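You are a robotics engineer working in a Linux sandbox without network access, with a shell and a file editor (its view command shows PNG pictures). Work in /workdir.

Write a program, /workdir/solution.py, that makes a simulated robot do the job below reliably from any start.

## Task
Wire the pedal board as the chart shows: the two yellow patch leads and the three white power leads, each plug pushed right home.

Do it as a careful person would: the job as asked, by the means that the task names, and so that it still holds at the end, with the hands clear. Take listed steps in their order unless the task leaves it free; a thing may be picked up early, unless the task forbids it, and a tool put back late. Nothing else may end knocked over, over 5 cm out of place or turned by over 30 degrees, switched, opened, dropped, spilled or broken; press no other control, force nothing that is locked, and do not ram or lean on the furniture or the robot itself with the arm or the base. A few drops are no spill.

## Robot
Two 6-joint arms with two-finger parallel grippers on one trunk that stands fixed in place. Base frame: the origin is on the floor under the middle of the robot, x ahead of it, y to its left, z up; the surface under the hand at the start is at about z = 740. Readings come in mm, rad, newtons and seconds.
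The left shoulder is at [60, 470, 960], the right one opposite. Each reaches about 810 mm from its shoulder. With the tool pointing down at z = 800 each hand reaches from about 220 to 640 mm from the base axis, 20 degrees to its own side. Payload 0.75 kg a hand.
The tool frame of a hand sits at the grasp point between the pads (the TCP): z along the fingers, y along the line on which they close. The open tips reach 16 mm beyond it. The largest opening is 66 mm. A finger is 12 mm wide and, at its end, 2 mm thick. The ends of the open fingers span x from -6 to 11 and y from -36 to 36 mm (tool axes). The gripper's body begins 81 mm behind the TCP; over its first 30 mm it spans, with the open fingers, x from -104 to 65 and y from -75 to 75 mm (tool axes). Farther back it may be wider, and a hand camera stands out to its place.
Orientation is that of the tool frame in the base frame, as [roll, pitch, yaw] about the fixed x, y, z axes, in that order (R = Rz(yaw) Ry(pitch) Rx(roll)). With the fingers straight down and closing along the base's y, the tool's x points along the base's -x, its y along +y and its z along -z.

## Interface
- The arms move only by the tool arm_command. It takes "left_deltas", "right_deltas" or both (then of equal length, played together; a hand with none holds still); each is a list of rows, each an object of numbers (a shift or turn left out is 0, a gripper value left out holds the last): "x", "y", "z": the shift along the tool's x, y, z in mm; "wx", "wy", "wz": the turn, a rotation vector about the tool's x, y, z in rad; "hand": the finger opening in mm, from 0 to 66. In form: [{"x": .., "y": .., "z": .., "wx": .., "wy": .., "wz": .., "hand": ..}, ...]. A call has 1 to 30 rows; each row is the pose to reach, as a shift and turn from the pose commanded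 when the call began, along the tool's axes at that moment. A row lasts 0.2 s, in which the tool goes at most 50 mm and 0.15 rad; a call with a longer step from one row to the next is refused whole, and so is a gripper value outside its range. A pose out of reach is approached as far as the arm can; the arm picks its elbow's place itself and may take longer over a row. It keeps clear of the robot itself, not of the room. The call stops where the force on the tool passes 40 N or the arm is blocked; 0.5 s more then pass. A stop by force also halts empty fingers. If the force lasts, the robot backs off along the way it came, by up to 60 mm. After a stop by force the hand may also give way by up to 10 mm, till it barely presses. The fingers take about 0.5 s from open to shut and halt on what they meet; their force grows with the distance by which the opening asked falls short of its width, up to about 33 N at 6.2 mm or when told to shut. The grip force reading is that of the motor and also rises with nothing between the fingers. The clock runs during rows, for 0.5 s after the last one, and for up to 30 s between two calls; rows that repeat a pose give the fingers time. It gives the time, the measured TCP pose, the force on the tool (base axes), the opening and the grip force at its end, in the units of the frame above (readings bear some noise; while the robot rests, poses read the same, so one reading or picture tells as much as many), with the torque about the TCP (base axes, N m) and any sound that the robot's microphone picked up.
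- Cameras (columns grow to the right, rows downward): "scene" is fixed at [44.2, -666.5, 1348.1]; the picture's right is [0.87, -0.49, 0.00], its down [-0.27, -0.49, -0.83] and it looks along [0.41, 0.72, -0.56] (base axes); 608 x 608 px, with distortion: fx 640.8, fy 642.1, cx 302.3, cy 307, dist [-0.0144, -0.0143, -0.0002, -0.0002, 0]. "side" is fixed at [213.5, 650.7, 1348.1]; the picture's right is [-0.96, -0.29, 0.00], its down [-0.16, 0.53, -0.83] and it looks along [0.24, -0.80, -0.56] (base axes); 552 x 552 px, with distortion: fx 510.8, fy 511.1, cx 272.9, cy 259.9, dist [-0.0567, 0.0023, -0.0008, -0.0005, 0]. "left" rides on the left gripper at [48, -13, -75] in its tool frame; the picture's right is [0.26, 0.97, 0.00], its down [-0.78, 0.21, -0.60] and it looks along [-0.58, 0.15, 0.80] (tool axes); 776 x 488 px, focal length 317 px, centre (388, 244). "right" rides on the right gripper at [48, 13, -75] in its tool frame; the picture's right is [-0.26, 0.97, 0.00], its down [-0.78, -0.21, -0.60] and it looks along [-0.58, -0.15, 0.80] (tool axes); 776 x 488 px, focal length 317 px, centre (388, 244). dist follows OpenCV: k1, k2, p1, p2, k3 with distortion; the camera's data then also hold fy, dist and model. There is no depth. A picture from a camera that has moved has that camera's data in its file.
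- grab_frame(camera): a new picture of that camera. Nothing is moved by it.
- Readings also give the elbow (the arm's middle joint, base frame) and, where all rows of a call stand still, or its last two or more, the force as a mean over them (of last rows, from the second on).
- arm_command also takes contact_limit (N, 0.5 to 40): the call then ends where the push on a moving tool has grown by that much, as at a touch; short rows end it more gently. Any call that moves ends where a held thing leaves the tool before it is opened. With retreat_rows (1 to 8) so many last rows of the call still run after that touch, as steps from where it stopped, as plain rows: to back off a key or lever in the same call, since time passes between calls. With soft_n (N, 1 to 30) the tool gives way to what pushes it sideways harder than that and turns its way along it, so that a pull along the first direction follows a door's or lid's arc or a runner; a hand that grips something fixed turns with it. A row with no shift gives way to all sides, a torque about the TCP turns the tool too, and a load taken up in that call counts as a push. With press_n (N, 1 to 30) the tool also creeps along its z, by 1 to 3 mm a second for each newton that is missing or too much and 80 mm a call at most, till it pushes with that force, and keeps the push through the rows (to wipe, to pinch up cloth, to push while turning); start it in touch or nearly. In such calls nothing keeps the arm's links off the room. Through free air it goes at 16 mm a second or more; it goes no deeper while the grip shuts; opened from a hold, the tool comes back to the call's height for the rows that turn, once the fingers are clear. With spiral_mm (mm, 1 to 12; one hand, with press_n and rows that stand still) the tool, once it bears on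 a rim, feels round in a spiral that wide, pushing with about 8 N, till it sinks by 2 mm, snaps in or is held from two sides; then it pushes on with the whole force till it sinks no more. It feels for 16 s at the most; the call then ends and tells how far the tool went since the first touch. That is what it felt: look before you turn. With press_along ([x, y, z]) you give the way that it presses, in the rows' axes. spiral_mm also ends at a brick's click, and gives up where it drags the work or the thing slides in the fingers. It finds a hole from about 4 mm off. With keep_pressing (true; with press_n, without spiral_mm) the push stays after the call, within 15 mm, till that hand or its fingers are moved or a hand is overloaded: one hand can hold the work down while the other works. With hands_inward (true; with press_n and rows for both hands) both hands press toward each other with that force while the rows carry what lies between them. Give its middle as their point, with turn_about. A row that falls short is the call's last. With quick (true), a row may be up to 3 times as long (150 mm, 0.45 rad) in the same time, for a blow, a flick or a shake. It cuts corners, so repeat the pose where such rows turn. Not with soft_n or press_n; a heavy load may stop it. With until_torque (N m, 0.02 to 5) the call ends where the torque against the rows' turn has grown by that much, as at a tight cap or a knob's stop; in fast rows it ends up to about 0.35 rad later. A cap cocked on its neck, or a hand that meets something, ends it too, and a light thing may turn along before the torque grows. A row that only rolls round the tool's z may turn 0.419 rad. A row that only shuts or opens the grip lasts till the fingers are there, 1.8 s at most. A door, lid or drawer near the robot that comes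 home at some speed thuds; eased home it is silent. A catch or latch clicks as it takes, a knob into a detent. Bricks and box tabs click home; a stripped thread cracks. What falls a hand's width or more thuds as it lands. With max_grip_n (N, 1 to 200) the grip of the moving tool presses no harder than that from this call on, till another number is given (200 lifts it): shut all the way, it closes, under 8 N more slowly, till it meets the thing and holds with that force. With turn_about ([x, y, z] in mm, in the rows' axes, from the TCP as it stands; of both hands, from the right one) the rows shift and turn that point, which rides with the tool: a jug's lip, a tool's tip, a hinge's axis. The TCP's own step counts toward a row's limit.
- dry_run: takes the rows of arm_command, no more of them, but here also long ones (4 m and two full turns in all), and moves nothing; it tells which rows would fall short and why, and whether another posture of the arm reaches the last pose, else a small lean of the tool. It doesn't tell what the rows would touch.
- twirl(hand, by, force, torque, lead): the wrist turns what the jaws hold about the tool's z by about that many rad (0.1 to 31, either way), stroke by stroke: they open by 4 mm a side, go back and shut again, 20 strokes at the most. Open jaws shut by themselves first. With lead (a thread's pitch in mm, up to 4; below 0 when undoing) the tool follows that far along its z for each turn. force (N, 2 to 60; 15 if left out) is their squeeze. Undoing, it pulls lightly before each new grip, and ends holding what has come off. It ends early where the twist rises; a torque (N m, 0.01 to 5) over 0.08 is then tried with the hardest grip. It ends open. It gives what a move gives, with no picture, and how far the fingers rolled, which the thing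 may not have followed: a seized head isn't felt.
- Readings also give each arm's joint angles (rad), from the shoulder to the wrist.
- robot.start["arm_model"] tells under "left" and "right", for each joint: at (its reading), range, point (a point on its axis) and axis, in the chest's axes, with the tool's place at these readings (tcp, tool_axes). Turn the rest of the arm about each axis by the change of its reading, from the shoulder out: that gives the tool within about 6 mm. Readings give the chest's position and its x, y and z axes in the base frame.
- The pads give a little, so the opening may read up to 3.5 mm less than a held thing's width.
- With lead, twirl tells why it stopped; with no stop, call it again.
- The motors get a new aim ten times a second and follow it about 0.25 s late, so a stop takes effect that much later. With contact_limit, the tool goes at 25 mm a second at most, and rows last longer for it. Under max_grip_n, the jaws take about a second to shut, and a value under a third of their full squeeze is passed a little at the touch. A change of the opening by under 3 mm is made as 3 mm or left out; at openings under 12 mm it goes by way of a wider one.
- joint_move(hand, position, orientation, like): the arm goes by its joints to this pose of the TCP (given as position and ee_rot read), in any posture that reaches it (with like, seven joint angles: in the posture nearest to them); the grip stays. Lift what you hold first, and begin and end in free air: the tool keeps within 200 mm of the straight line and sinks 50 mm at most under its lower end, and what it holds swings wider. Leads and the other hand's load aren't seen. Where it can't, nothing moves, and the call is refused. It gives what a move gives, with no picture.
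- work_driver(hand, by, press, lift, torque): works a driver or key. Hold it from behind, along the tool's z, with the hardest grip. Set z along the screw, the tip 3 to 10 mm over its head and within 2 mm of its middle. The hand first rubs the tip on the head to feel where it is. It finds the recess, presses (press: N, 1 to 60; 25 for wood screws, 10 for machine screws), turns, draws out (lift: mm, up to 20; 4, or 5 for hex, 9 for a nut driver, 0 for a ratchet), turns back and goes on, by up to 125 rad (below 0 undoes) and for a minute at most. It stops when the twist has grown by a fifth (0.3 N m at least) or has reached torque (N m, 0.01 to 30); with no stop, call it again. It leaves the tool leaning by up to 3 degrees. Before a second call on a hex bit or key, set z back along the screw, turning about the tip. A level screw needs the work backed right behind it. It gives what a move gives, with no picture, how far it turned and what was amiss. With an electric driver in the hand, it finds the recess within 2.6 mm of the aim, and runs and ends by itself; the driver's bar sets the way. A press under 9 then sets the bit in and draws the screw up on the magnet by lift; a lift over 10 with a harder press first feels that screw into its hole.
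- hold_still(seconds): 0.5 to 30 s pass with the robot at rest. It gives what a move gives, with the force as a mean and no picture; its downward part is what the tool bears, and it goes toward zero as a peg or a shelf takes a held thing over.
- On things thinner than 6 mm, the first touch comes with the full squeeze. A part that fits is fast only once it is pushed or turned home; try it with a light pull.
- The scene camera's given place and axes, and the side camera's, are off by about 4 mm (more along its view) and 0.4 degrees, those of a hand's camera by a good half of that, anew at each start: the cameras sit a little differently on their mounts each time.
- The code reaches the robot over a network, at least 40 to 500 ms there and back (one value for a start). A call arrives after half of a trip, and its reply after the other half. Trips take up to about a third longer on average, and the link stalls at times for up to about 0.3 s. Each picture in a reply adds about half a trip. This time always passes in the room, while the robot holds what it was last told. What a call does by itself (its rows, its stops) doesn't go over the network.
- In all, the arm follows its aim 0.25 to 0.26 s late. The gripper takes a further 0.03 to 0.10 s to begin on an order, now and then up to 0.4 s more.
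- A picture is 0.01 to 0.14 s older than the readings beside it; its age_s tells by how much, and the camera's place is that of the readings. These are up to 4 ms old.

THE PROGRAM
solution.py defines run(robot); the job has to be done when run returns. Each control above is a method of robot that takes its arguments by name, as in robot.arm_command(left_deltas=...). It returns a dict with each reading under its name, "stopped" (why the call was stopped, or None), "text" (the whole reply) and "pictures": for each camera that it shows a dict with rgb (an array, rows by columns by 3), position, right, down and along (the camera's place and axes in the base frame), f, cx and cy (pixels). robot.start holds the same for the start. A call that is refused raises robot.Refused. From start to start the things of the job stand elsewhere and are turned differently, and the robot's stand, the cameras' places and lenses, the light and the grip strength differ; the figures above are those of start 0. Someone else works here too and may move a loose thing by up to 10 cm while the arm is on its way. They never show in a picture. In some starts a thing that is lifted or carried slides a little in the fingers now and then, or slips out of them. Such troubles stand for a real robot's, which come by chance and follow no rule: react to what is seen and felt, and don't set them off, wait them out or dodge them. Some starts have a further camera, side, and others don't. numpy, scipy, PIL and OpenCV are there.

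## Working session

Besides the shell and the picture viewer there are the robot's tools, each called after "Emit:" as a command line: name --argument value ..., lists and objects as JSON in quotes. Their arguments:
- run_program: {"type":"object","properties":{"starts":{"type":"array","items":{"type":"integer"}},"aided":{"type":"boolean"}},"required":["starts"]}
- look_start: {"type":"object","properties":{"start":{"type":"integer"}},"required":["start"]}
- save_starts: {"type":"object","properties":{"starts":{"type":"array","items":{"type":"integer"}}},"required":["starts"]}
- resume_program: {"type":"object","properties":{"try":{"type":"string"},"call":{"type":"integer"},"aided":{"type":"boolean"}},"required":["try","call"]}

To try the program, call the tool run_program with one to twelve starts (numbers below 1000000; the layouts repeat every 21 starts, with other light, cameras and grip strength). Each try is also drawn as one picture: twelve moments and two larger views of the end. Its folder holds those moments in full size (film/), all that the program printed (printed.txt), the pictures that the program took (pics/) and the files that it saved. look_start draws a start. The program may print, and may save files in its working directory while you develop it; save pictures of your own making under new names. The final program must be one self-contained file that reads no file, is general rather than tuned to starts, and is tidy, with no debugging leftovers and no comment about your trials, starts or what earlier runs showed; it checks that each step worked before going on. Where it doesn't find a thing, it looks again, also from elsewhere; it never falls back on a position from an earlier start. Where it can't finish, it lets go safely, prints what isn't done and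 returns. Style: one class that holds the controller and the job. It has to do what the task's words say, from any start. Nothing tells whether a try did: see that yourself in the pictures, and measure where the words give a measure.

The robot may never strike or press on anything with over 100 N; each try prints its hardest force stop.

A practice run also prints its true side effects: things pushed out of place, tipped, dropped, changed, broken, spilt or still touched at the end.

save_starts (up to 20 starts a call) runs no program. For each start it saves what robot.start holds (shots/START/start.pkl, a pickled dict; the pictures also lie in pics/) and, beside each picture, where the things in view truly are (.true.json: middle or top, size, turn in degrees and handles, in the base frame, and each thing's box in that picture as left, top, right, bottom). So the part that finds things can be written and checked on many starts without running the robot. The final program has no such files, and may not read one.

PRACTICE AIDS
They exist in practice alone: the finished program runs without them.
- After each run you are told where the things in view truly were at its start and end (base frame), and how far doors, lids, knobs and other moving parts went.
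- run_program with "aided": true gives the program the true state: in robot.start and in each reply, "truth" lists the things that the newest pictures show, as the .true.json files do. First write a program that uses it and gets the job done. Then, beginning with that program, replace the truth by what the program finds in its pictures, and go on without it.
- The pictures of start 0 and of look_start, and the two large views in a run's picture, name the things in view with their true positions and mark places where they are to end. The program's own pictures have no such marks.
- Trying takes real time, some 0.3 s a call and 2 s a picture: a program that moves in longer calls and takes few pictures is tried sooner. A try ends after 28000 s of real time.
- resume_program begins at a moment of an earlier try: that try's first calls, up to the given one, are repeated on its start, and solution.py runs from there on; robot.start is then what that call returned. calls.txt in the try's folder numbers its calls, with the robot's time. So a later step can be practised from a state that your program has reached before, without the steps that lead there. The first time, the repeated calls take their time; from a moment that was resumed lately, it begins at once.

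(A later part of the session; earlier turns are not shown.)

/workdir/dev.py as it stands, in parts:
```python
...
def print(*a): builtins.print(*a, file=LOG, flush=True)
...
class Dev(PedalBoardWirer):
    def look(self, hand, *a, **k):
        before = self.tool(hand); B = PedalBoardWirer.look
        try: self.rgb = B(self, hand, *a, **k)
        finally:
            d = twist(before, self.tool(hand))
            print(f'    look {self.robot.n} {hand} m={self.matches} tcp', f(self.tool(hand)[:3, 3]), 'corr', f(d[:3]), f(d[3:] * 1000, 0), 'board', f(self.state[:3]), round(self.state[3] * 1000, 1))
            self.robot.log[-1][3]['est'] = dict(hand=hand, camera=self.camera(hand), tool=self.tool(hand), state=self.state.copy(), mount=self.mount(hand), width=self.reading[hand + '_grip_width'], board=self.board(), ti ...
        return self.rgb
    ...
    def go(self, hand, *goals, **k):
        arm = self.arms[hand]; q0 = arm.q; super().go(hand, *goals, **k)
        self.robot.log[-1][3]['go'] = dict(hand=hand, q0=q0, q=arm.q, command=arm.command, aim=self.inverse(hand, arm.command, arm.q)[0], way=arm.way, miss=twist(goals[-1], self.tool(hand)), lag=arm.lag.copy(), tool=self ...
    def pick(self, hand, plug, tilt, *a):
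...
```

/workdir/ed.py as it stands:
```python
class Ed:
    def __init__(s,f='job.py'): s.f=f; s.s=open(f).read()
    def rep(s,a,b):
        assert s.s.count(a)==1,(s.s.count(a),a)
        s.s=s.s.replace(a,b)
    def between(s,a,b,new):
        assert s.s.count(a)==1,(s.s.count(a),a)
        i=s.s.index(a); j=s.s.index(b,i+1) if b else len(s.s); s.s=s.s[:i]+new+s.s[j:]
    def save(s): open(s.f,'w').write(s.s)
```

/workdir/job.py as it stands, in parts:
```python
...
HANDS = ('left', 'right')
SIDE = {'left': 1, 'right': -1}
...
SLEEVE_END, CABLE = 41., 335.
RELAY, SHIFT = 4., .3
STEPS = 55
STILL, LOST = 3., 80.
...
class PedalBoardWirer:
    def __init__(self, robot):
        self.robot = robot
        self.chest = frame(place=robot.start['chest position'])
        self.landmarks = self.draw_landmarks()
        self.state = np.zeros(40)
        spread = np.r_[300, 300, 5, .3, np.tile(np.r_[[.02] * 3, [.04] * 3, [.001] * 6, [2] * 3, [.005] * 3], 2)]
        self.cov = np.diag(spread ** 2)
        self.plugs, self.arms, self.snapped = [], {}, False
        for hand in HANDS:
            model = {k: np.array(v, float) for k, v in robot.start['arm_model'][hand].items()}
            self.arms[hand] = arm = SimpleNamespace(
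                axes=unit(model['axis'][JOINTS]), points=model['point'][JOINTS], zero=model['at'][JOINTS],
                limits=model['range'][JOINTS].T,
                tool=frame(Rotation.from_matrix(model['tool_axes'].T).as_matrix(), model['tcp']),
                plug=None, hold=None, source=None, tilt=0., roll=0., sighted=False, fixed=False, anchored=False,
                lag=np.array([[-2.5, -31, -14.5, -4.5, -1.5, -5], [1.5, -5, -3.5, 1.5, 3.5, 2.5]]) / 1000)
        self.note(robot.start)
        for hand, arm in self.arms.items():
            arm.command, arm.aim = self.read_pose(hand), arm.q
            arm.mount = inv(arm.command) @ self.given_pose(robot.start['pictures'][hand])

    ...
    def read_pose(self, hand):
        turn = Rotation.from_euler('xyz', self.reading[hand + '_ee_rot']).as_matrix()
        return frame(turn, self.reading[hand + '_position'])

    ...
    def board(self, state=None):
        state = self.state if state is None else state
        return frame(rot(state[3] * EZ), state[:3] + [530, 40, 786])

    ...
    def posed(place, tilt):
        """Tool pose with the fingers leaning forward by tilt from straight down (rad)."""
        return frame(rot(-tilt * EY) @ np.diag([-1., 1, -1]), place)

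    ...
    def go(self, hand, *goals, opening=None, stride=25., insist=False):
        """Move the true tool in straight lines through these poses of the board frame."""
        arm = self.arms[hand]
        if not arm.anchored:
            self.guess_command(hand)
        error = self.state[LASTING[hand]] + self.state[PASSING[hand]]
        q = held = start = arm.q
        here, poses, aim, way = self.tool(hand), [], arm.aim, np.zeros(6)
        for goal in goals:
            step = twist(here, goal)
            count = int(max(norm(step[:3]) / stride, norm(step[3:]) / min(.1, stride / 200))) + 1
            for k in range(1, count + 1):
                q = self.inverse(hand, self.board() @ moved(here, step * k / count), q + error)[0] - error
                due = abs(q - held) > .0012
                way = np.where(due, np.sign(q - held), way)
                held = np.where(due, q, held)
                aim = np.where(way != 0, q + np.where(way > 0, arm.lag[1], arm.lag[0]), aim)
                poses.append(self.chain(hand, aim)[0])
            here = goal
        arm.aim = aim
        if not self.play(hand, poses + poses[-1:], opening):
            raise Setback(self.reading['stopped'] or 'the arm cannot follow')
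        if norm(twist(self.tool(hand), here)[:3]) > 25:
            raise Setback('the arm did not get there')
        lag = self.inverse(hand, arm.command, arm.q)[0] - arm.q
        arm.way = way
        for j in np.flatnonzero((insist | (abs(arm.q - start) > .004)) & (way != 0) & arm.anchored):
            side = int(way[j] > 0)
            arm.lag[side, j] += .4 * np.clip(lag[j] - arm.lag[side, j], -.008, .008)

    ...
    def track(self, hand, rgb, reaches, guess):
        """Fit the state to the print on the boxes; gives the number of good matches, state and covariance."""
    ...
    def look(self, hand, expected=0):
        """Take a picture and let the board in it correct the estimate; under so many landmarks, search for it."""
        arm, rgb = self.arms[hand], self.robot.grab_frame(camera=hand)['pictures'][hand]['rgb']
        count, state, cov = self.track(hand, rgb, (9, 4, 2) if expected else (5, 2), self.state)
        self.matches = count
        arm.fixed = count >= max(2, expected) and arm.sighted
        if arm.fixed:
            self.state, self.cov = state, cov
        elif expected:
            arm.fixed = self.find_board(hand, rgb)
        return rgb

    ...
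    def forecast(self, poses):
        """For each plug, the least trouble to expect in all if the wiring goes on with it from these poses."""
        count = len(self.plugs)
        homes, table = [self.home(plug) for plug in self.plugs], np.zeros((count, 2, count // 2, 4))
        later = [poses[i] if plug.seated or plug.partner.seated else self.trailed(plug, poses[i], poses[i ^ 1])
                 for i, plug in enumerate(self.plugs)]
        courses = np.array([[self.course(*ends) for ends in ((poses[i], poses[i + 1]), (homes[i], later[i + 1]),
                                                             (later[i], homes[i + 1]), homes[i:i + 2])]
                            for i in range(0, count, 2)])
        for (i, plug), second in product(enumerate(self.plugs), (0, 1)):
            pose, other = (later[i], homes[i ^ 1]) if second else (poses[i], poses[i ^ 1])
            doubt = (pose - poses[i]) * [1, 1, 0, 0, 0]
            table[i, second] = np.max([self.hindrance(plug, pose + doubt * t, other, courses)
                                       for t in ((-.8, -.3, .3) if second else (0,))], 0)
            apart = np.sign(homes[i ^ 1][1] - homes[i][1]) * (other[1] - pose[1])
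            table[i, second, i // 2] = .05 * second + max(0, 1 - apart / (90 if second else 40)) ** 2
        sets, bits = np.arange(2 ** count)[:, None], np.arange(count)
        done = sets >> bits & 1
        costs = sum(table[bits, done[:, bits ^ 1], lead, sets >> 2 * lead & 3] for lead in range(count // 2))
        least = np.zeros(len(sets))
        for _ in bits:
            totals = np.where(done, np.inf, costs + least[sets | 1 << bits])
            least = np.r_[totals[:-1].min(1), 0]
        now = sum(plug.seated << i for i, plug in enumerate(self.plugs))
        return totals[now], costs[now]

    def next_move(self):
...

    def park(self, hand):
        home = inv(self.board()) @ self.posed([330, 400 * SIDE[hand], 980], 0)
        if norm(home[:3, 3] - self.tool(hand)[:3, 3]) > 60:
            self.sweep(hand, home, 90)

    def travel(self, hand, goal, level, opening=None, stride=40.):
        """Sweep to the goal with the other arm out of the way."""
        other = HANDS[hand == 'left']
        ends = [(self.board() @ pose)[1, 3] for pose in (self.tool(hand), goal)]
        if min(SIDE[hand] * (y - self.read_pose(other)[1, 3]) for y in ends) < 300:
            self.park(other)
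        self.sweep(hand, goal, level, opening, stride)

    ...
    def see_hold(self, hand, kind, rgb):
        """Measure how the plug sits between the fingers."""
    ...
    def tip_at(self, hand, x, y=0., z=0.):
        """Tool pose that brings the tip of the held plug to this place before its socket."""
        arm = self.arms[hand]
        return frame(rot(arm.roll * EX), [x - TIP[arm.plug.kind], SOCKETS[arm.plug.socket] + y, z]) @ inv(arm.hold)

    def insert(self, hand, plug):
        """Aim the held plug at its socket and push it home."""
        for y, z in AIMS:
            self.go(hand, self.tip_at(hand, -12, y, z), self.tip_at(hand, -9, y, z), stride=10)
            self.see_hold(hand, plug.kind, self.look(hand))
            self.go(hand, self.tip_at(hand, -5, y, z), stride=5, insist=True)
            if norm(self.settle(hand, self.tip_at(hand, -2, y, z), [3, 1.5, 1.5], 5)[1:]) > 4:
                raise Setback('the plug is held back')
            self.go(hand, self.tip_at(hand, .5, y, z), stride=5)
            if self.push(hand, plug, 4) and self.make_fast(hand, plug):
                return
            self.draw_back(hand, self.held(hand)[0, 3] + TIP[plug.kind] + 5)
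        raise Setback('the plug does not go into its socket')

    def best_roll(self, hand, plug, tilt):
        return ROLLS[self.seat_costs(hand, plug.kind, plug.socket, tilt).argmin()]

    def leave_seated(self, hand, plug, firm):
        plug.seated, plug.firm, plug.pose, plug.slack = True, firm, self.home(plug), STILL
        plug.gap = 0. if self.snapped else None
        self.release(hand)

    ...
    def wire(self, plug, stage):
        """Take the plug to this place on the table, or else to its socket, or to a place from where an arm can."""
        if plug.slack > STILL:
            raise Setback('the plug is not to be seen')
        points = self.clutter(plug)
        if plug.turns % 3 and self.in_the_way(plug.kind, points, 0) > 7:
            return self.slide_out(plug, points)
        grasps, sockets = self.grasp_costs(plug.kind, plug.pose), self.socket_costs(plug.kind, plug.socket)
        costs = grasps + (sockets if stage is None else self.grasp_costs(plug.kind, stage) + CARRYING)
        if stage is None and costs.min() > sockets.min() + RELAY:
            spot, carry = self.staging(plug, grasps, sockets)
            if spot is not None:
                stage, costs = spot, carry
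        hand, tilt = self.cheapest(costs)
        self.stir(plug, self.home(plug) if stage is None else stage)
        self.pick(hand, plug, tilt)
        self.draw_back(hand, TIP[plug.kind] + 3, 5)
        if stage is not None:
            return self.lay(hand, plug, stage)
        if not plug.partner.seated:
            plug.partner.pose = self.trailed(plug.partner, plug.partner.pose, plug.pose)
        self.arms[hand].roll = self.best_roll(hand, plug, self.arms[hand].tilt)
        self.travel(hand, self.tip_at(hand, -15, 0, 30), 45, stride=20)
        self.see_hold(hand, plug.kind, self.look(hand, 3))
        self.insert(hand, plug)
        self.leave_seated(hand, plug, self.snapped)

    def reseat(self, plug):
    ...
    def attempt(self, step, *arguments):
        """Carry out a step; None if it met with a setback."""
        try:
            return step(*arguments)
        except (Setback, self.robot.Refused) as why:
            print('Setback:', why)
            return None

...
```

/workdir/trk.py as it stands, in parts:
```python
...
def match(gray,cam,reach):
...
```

View /workdir/runs/028_start102/film.png

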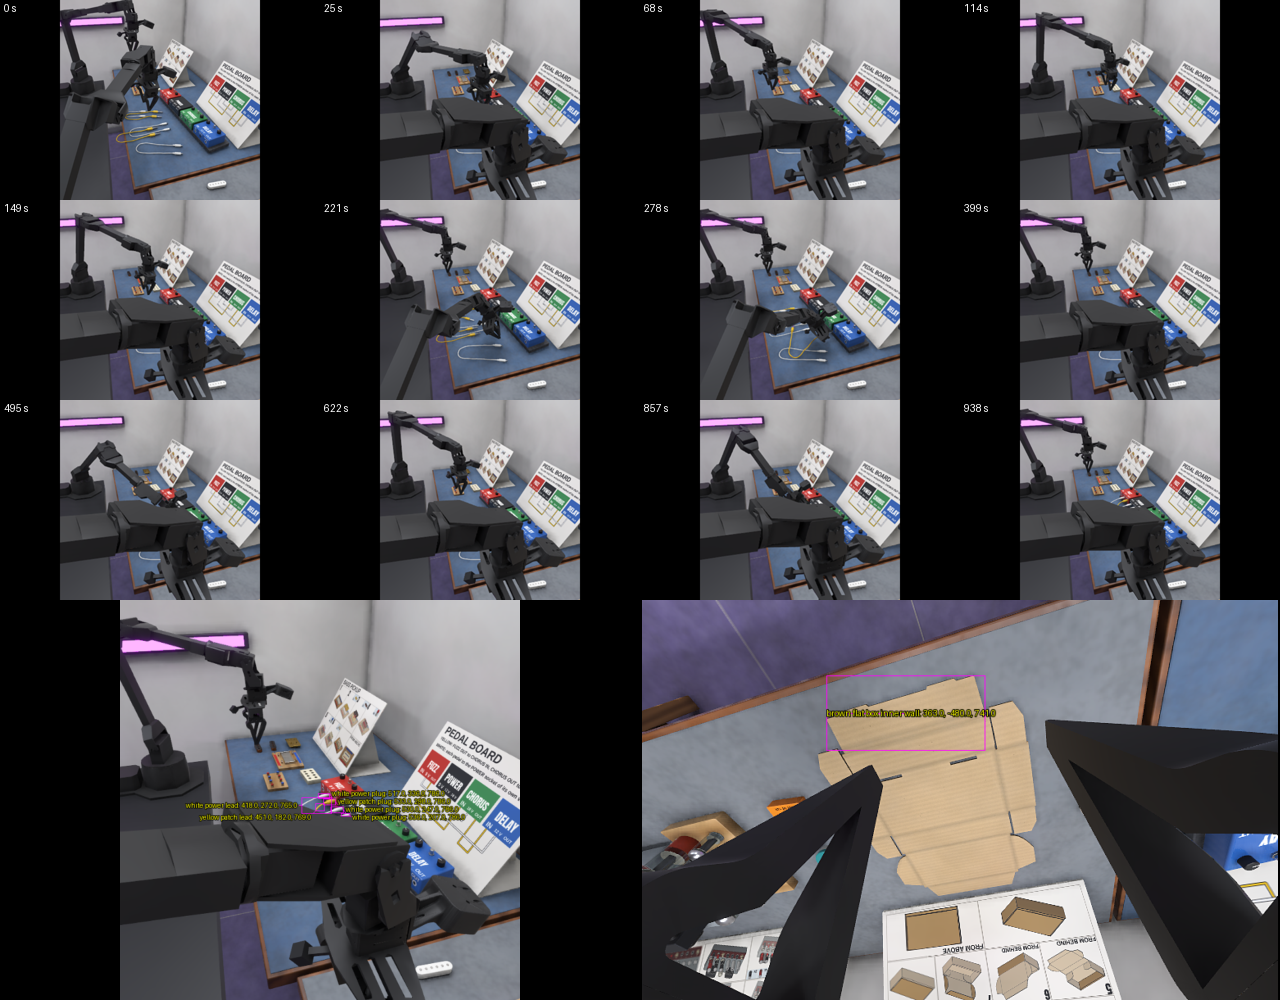

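```bash
cd /workdir && ls shots | tr '\n' ' '; python3 - <<'E'
import cv2,glob,numpy as np
fs=[f for s in (0,3,9,14) for f in glob.glob(f'/workdir/shots/{s}/pics/*_side.png')][:2]
fs+= [f'/workdir/shots/{s}/pics/000_scene.png' for s in (1,7)]
print(fs)
T=[]
for f in fs:
    I=cv2.imread(f)
    if 'scene' in f: I=I[150:450,308:608]
    else: I=I[130:430,0:300]
    T.append(cv2.resize(I,None,fx=2,fy=2,interpolation=cv2.INTER_CUBIC))
cv2.imwrite('/workdir/tmp/m.png',np.vstack([np.hstack(T[:2]),np.hstack(T[2:4])]))
E
```

```text
0 1 10 11 12 13 14 15 16 17 18 19 2 20 21 22 23 24 25 3 4 5 51 6 63 64 65 66 67 68 69 7 70 71 72 73 74 75 76 77 78 79 8 80 81 9 ['/workdir/shots/0/pics/000_side.png', '/workdir/shots/3/pics/000_side.png', '/workdir/shots/1/pics/000_scene.png', '/workdir/shots/7/pics/000_scene.png']
```

View /workdir/tmp/m.png

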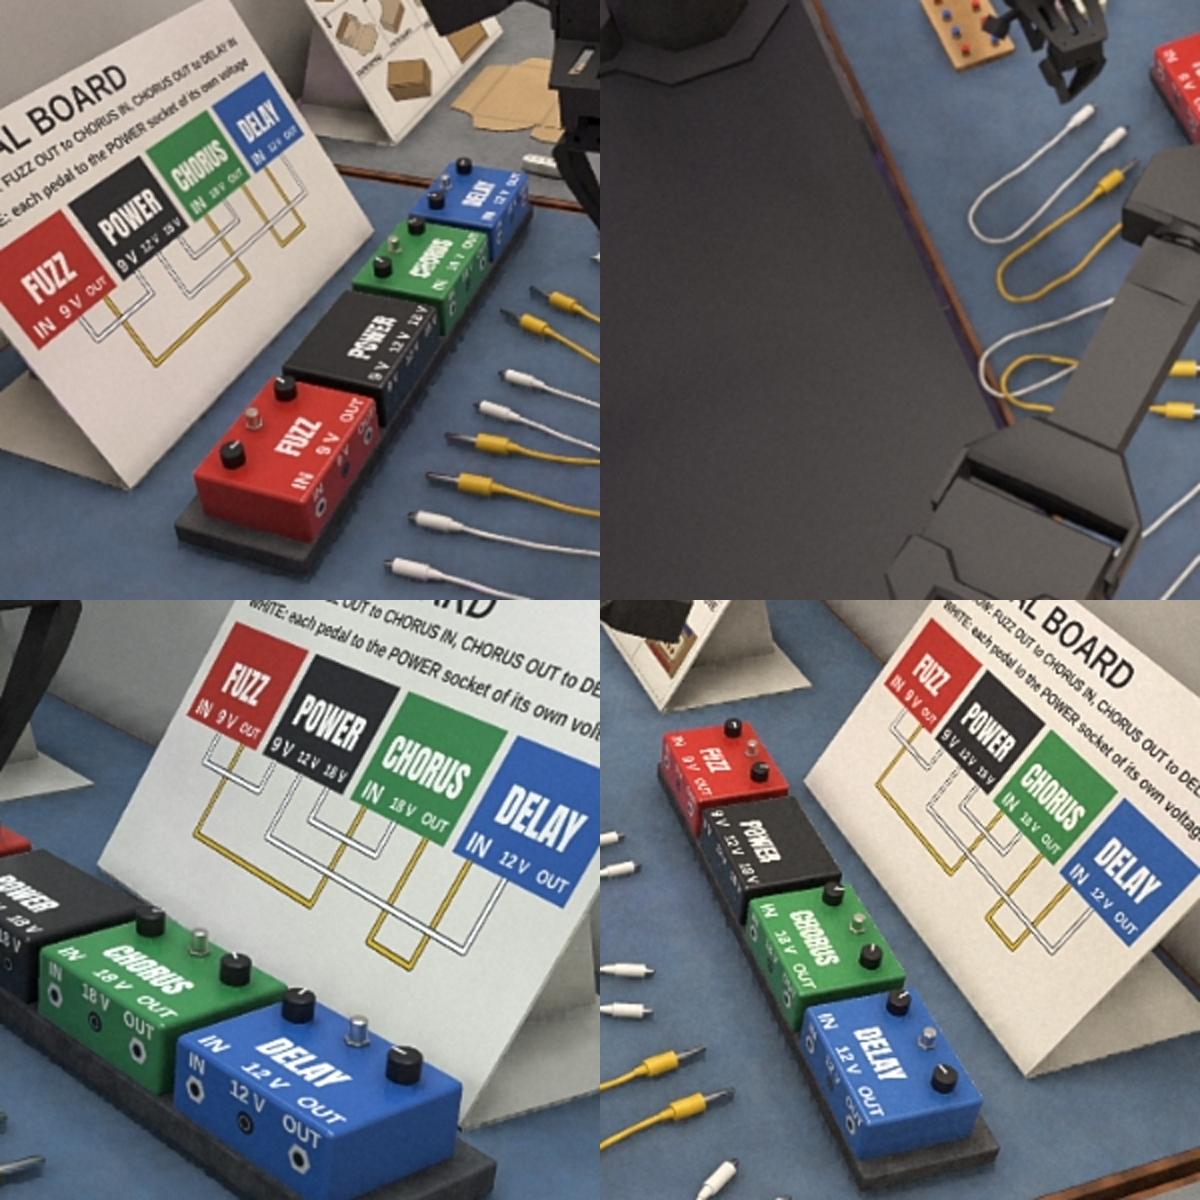

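```bash
cd /workdir && python3 - <<'E'
import re,glob
rows=[]
for d in sorted(glob.glob('runs/02[368]_start*')):
    o='';cur=None;sh=0
    for l in open(d+'/log.txt'):
        m=re.match(r'(WIRE|RESEAT) \d+ (.*)',l)
        if m: cur='w' if ' V ' in m.group(2) else 'Y'
        if l.startswith(' PUSH True snap True'): o+=cur
        if l.startswith(' LAY'): o+='.'
        if l.startswith('! SLIDE'): o+='s'
    s=int(d.split('start')[1]); rows.append((s%21,s,o))
for r in sorted(rows): print(r, '' if r[2].replace('.','').replace('s','').startswith('YYYY') else '  <--')
E
```

```text
(0, 105, 'YYwwY.Ywwww')   <--
(1, 106, 'YYwwYYwwww')   <--
(2, 107, '.sY.Y.wwYYwwww')   <--
(3, 24, 'YYww.YYwwww')   <--
(4, 25, 'YYwwYY.wwww')   <--
(4, 67, 'YYwwYYww.ww')   <--
(5, 26, 'YYwwYYww.ww')   <--
(6, 27, '.Y.YwwYYwwww')   <--
(9, 30, '.wwYYwwYY.ww')   <--
(9, 51, '.wwYYwwYY.ww')   <--
(10, 31, '.YYwwYYw.w.ww')   <--
(11, 11, '.wwww.YwYwYY')   <--
(11, 53, '..YYwwYwYwww')   <--
(11, 74, '..YYwwYwYwww')   <--
(13, 13, 'YYwwwwYYww')   <--
(13, 55, '..YYwwYYww.ww')   <--
(13, 76, '..YYwwYYww.ww')   <--
(16, 37, '.YYwwYYwwww')   <--
(16, 100, '.wYwYYYwwww')   <--
(17, 17, 'wwY.wYwYYww')   <--
(17, 80, 'wwYYwwYsswYw')   <--
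(17, 101, 'wwYYwYsssswYww')   <--
(18, 39, 'w.wYYwwYwYw')   <--
(18, 81, '....YYwwY.Ywwww')   <--
(18, 102, '....YYwwYsYswwww')   <--
(19, 40, '.wwYYYYw...ww.w')   <--
(19, 103, '..YYwwsY.wwY.ww')   <--
(20, 104, '..YYwwYYwwww')   <--
```

```bash
cd /workdir && cat a12.py; cat pp.py | head -40
```

```text
from d1 import *
import time,sys
for s in (map(int,sys.argv[1:]) if sys.argv[1:] else range(21)):
    j=layout(s);t=time.time();out=[]
    tot=j.forecast([p.pose for p in j.plugs])[0].min()
    while j.loose():
        c=j.forecast([p.pose for p in j.plugs])[1]
        p,spot=j.next_move();i=j.plugs.index(p) if 0 else [q is p for q in j.plugs].index(True);p.turns+=1
        txt=f'{p.kind[0]}{p.pose[1]:.0f}'
        if spot is not None: txt+=f'~SHIFT[{spot[0]:.0f},{spot[1]:.0f}]';p.pose=spot
        else:
            txt+=f'>{SOCKETS[p.socket]:.0f}'
            if not p.partner.seated: p.partner.pose=j.trailed(p.partner,p.partner.pose,p.pose)
            p.seated=True;p.pose=j.home(p)
        out.append(txt+(f'!{c[i]:.1f}' if c[i]>.15 else ''))
    print(s,f'{time.time()-t:.0f}s {tot:.2f}',*out,flush=True)
import sys,re,glob
kind=sys.argv[1]
for run in sys.argv[2:]:
  for d in sorted(glob.glob(f'runs/{run}_start*'),key=lambda s:int(s.split('start')[1])):
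    k=None;seq=[];hold='';hand=''
    for l in open(d+'/log.txt'):
        m=re.match(r'(WIRE|RESEAT) \d+ (\w+) (\w+)',l)
        if m: k='y' if m[3] in('IN','OUT') else 'w'; name=m[2][0]+m[3][:2]
        m=re.match(r' PICK \d+ (\w)\w+ tilt (\d+)',l)
        if m: hand=m[1]+m[2]
        m=re.match(r'     fit \w+ \[(\S+) \S+ (\S+)\] \[\S+ (\S+)\]',l)
        if m: hold=m[2]
        m=re.match(r'      (at  |F +\d+)( SNAP)? +\d+ \[(\S+) (\S+) (\S+)\].*F \[(\S+) .* w \S+ (\S+)',l)
        if m:
            F=m[1].replace('F','').strip()
            seq.append(f"{F}{'!' if m[2] else ''}:{float(m[3]):.0f}/{float(m[5]):.1f}");g=m[7]
        if l.startswith(' PUSH'):
            if k==kind:
                i=[j for j,s in enumerate(seq) if '!' in s]
                print(d[5:8]+'/'+d.split('start')[1],name,hand,f'g{float(g):.0f}',' '.join(seq[:i[0]+1] if i else seq))
            seq=[]
```

```bash
cd /workdir && (python3 a12.py > tmp/plan_free.txt 2>&1 &) ; sleep 5; python3 - <<'E'
from ed import Ed
e=Ed('job.py')
e.rep("""        least = np.zeros(len(sets))
""","""        yellow = np.array([plug.kind == 'yellow' for plug in self.plugs])
        costs += OUT_OF_TURN * np.outer(~done[:, yellow].all(1), ~yellow)
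        least = np.zeros(len(sets))
""")
e.rep("""        return totals[now], costs[now]
""","""        return totals[now], costs[now] % OUT_OF_TURN
""")
e.rep("RELAY, SHIFT = 4., .3","RELAY, SHIFT, OUT_OF_TURN = 4., .3, 20.")
e.save()
E
python3 a12.py > tmp/plan_yf.txt 2>&1; sleep 20; paste -d'\n' tmp/plan_free.txt tmp/plan_yf.txt | cut -c1-230
```

```text
Still running in the background as job /tmp/bash_jobs.1000/78d3264350a6 (pid 9180).
```

```bash
cd /workdir && paste -d'\n' tmp/plan_free.txt tmp/plan_yf.txt | sed 's/SHIFT//g' | cut -c1-200
```

```text
0 23s 0.71 y-125>-155 y-68>-105 w5>-65 w58>25 y96>-25 w189>105 w242>195 y148>155!0.2 w-208>65 w-247>-195!0.2
0 26s 1.30 y-125>-155 y-68>-105 y96>-25 y148>155 w189>105!0.3 w242>195 w5>-65!0.3 w58>25 w-208>65 w-247>-195!0.2
1 26s 1.03 y-120>-155 y-56>-105 w-34>-65 w24>25 y60>-25 y108>155 w164>105!0.4 w222>195 w-214>65 w-250>-195!0.2
1 29s 3.24 w-34~[-112,-74] y-120>-155 y-56>-105 y102>155 y55>-25 w164>105!0.4 w222>195 w14>25 w-78>-65!0.2 w-214>65 w-250>-195!0.2
2 17s 0.62 y-101>-105 y-231>-155 w-34>-65 w33>25 y137>155 y65>-25 w200>105 w252>195 w-246>65 w-282>-195!0.2
2 24s 1.42 w-34~[-138,-34] y-101>-105 y-231>-155 y137>155 y65>-25 w200>105 w252>195 w14>25!0.2 w-54>-65 w-246>65 w-282>-195!0.2
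3 21s 0.71 y-137>-155 y-54>-105 w-30>-65 w39>25 y114>-25 y161>155 w210>105 w258>195 w-188>65 w-226>-195!0.2
3 28s 1.59 w-30~[-149,-70] y-137>-155 y-54>-105 y114>-25 y161>155 w210>105 w258>195 w-70>-65 w36>25!0.2 w-188>65 w-226>-195!0.2
4 20s 0.67 y-136>-155 y-67>-105 w-18>-65 w45>25 y68>-25 y124>155 w174>105 w233>195 w-197>65!0.2 w-233>-195
4 25s 2.41 w-18~[-142,-58] y-136>-155 y-67>-105 y68>-25 y124>155 w31>25 w-68>-65 w174>105 w233>195 w-197>65!0.2 w-233>-195
5 26s 0.87 y-95>-105 y-182>-155 w-52>-65 w12>25 y54>-25 y108>155 w171>105!0.2 w224>195 w-202>65 w-240>-195!0.3
5 32s 2.60 w-3~[-69,37] w-52~[-114,-52] y-142>-155 y-59>-105 y54>-25 y108>155 w171>105!0.2 w224>195 w-52>-65 w46>25 w-202>65 w-240>-195!0.3
6 31s 2.08 w134~[-73,204] y-112>-155 y-57>-105 w-30>-65 w28>25 y83>-25 y138>155!0.4 w204>195 w87>105 w-187>65 w-215>-195!0.3
6 35s 5.10 w134~[-73,204] w-30~[-79,-70] y-73>-105!0.2 y-169>-155 y83>-25 y138>155!0.4 w-70>-65 w27>25 w204>195 w87>105 w-187>65 w-215>-195!0.3
7 26s 1.35 w186~[-79,256] w138~[-74,208] y-151>-155 y-81>-105 w-48>-65 w31>25 y43>-25 y109>155 w208>105 w260>195 w-216>65 w-244>-195!0.2
7 32s 3.09 w186~[-79,256] w138~[-74,208] w-1~[-95,69] y-151>-155 y-81>-105 y43>-25 y109>155 w-48>-65 w72>25 w208>105 w260>195 w-216>65 w-244>-195!0.2
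8 16s 0.69 y-129>-155 y-53>-105 w-12>-65 w49>25 y84>-25 y140>155 w230>105 w282>195 w-184>65 w-218>-195!0.2
8 26s 2.35 w-12~[-169,-52] w31~[-138,71] y-129>-155 y-53>-105 y84>-25!0.2 y140>155 w-52>-65 w74>25!0.3 w230>105 w282>195 w-184>65 w-218>-195!0.2
9 23s 2.47 y14~[-119,-26] w-40>25 w-91>-65 y-161>-105 y-219>-155 w164>105 w215>195 y62>155 y-29>-25!0.2 w-280>65 w-313>-195!0.2
9 38s 7.40 w-40~[-88,-0] w164~[-50,94] w-88~[-90,-48] y-161>-105 y-219>-155 y62>155 y9>-25!0.2 w94>105 w214>195 w-48>-65 w24>25 w-280>65 w-313>-195!0.2
10 23s 1.08 y-154>-155 y-89>-105 w-34>-65 w29>25 y85>-25 w165>105 y132>155!0.4 w219>195 w-204>65 w-245>-195!0.2
10 36s 4.89 w165~[-109,165] w7~[-126,47] w-34~[-145,-34] y-154>-155 y-89>-105 y85>-25 y132>155 w-34>-65 w65>25 w165>105!0.3 w224>195 w-204>65 w-245>-195!0.2
11 27s 2.34 w-208~[-105,-278] w-159~[-102,-229] y-58>-105 y-192>-155 y138>155 w50>25 w-56>-65 y76>-25 w189>105 w242>195 w-229>65 w-267>-195!0.2
11 34s 3.48 w-208~[-105,-278] w-159~[-102,-229] w5~[-150,-35]!0.2 y-58>-105 y-192>-155 y103>-25 y141>155 w-35>-65 w66>25 w189>105 w242>195 w-229>65 w-267>-195!0.2
12 16s 0.58 y-167>-155 y-64>-105 w-49>-65 w23>25 y80>-25 y132>155 w242>105 w287>195 w-221>65 w-259>-195!0.2
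12 28s 2.49 w-6~[-111,34] y-167>-155 y-64>-105 y80>-25 y132>155 w-49>-65 w48>25 w242>105 w287>195 w-221>65 w-259>-195!0.2
13 26s 1.23 w-177~[-147,-177] y-128>-155 y-62>-105 w-20>-65 w38>25 y97>-25 y148>155 w243>105 w292>195 w-177>65!0.2 w-214>-195!0.3
13 32s 2.99 w-20~[-136,-60] w-177~[-147,-177] y-128>-155 y-62>-105 y97>-25 y148>155 w24>25 w-65>-65 w243>105 w292>195 w-177>65!0.2 w-214>-195!0.3
14 18s 0.80 y-114>-105 y-194>-155 w1>25 w-57>-65 y40>-25 y100>155 w158>105 w226>195 w-242>65 w-272>-195!0.2
14 28s 2.81 w1~[-64,71] w-47~[-66,23] y-161>-155 y-66>-105 y82>155 y28>-25!0.3 w23>-65 w76>25 w158>105 w226>195 w-242>65 w-272>-195!0.2
15 19s 0.68 y-117>-155 y-64>-105 w-27>-65 w24>25 y98>-25 y148>155 w179>105 w235>195 w-190>65 w-231>-195!0.3
15 25s 4.12 w-27~[-88,-67] y-117>-155 y-64>-105!0.2 y98>-25 y148>155 w-67>-65 w28>25 w179>105 w235>195 w-190>65 w-231>-195!0.3
16 28s 2.02 y21~[-116,-19] w-24>25 w-76>-65 y-113>-105 y-187>-155 y-19>-25 y88>155 w193>105 w246>195 w-220>65 w-255>-195!0.2
16 34s 4.79 w-24~[-50,46] w-72~[-93,-72] y-113>-105 y-187>-155 y68>155 y12>-25!0.4 w193>105 w246>195 w-72>-65 w49>25 w-220>65 w-255>-195!0.2
17 22s 1.18 w-39>25 w-91>-65 y73>-25 y128>155 w221>105 w274>195 y-129>-105!0.3 w-168>65!0.3 y-201>-155 w-207>-195!0.2
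17 32s 7.63 w-214~[-95,-284] w-168~[-79,-238]!0.2 w-39~[-109,1] w-85~[-91,-45] w1~[-109,41] y-169>-155 y-50>-105!0.2 y73>-25 y128>155 w221>105 w274>195 w-45>-65 w51>25 w-238>65 w-272>-195!0.2
18 27s 2.42 w-214~[-109,-284] w-170~[-133,-240] y-59>-155 y-0>-105!0.3 w-43>-65 w27>25 y75>-25 w108>105 y124>155!0.3 w245>195 w-240>65 w-272>-195!0.2
18 24s 3.22 w-214~[-109,-284] w-170~[-133,-240] w5~[-89,45] y-59>-155 y-0>-105!0.2 y75>-25 y124>155 w-43>-65!0.3 w55>25 w108>105!0.5 w245>195 w-240>65 w-272>-195!0.2
19 33s 1.66 y37~[-109,-33] y-106>-105 y-167>-155 w1>25 w-50>-65 y-33>-25 w162>105 w220>195 y86>155!0.2 w-204>65 w-243>-195!0.2
19 33s 4.84 w1~[-33,71] w-47~[-38,23] w162~[-129,162] y-106>-105 y-167>-155 y83>155 y28>-25!0.3 w23>-65 w74>25 w162>105!0.2 w223>195 w-204>65 w-243>-195!0.2
20 35s 3.22 w-215~[-53,-285] w-167~[-94,-237] y-75>-105 y-182>-155 w-26>-65 y124>155 y63>-25 w39>25 w187>105 w241>195 w-237>65 w-273>-195!0.2
20 32s 4.06 w-215~[-53,-285] w-167~[-94,-237] w-26~[-144,-66] y-123>-155 y-49>-105 y124>155 y63>-25 w187>105 w241>195 w-66>-65 w43>25 w-237>65 w-273>-195!0.2
```

```bash
cd /workdir && python3 - <<'E'
from ed import Ed
e=Ed('job.py')
e.rep("""        yellow = np.array([plug.kind == 'yellow' for plug in self.plugs])
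        costs += OUT_OF_TURN * np.outer(~done[:, yellow].all(1), ~yellow)
        least = np.zeros(len(sets))
        for _ in bits:
            totals = np.where(done, np.inf, costs + least[sets | 1 << bits])
""","""        awaited = [plug.kind == 'yellow' and plug.turns < PATIENCE for plug in self.plugs]
        barred = done | np.outer(~done[:, awaited].all(1), [plug.kind == 'white' for plug in self.plugs])
        least = np.zeros(len(sets))
        for _ in bits:
            totals = np.where(barred, np.inf, costs + least[sets | 1 << bits])
""")
e.rep("costs[now] % OUT_OF_TURN","costs[now]")
e.rep("RELAY, SHIFT, OUT_OF_TURN = 4., .3, 20.","RELAY, SHIFT = 4., .3")
e.rep("STEPS = 55","STEPS, PATIENCE = 55, 6")
e.rep('''"""For each plug, the least trouble to expect in all if the wiring goes on with it from these poses."""''',
'''"""For each plug, the least trouble to expect in all if the wiring goes on with it from these poses.

        The yellow leads come first, unless one of their plugs cannot be wired while the white ones lie about."""''')
# higher look when the board is not recognised
e.rep("""        count, state, cov = self.track(hand, rgb, (9, 4, 2) if expected else (5, 2), self.state)
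        self.matches = count
        arm.fixed = count >= max(2, expected) and arm.sighted
""","""        arm.matches, state, cov = self.track(hand, rgb, (9, 4, 2) if expected else (5, 2), self.state)
        arm.fixed = arm.matches >= max(2, expected) and arm.sighted
""")
e.rep("""                plug=None, hold=None, source=None, tilt=0., roll=0., sighted=False, fixed=False, anchored=False,
""","""                plug=None, hold=None, source=None, tilt=0., roll=0.,
                matches=0, sighted=False, fixed=False, anchored=False,
""")
e.rep("""        self.arms[hand].roll = self.best_roll(hand, plug, self.arms[hand].tilt)
        self.travel(hand, self.tip_at(hand, -15, 0, 30), 45, stride=20)
        self.see_hold(hand, plug.kind, self.look(hand, 3))
        self.insert(hand, plug)
        self.leave_seated(hand, plug, self.snapped)
""","""        self.approach(hand, plug)
        self.insert(hand, plug)
        self.leave_seated(hand, plug, self.snapped)
""")
e.rep("""    def insert(self, hand, plug):
""","""    def approach(self, hand, plug):
        \"\"\"Carry the held plug before its socket and check on it and on the board, if need be from higher up.\"\"\"
        arm = self.arms[hand]
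        arm.roll = self.best_roll(hand, plug, arm.tilt)
        for height, expected in ((30, 3), (75, 5)):
            self.travel(hand, self.tip_at(hand, -15, 0, height), 45, stride=20)
            self.see_hold(hand, plug.kind, self.look(hand, expected))
            if arm.fixed or arm.matches > 1:
                break

    def insert(self, hand, plug):
""")
e.rep("""        arm.way = way
""","")
e.rep("""    def park(self, hand):
        home = inv(self.board()) @ self.posed([330, 400 * SIDE[hand], 980], 0)
""","""    def park(self, hand, aside=400, height=980):
        home = inv(self.board()) @ self.posed([330, aside * SIDE[hand], height], 0)
""")
e.rep("""            for hand in HANDS:
                self.attempt(self.park, hand)
""","""            for hand in sorted(HANDS, key=lambda hand: SIDE[hand] * self.read_pose(hand)[1, 3]):
                self.attempt(self.park, hand, 170, 1030)
""")
e.save()
d=Ed('dev.py')
d.rep("m={self.matches}","m={self.arms[hand].matches}")
d.rep("way=arm.way, ","")
d.save()
E
sed -n '/def run(self)/,$p' job.py; cat job.py dev.py > solution.py; python3 a12.py 0 | cut -c1-200
```

```text
    def run(self):
        for _ in range(STEPS):
            if self.attempt(self.advance) is False:
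                break
        for _ in range(2):
            self.attempt(self.recover)
            for hand in sorted(HANDS, key=lambda hand: SIDE[hand] * self.read_pose(hand)[1, 3]):
                self.attempt(self.park, hand, 170, 1030)
        if not self.plugs:
            print('Not done: the board or its leads were not found.')
        for plug in self.undone():
            print(f'Not done: the {plug.kind} plug of {plug.socket} is not known to be home.')
0 25s 1.30 y-125>-155 y-68>-105 y96>-25 y148>155 w189>105!0.3 w242>195 w5>-65!0.3 w58>25 w-208>65 w-247>-195!0.2
```

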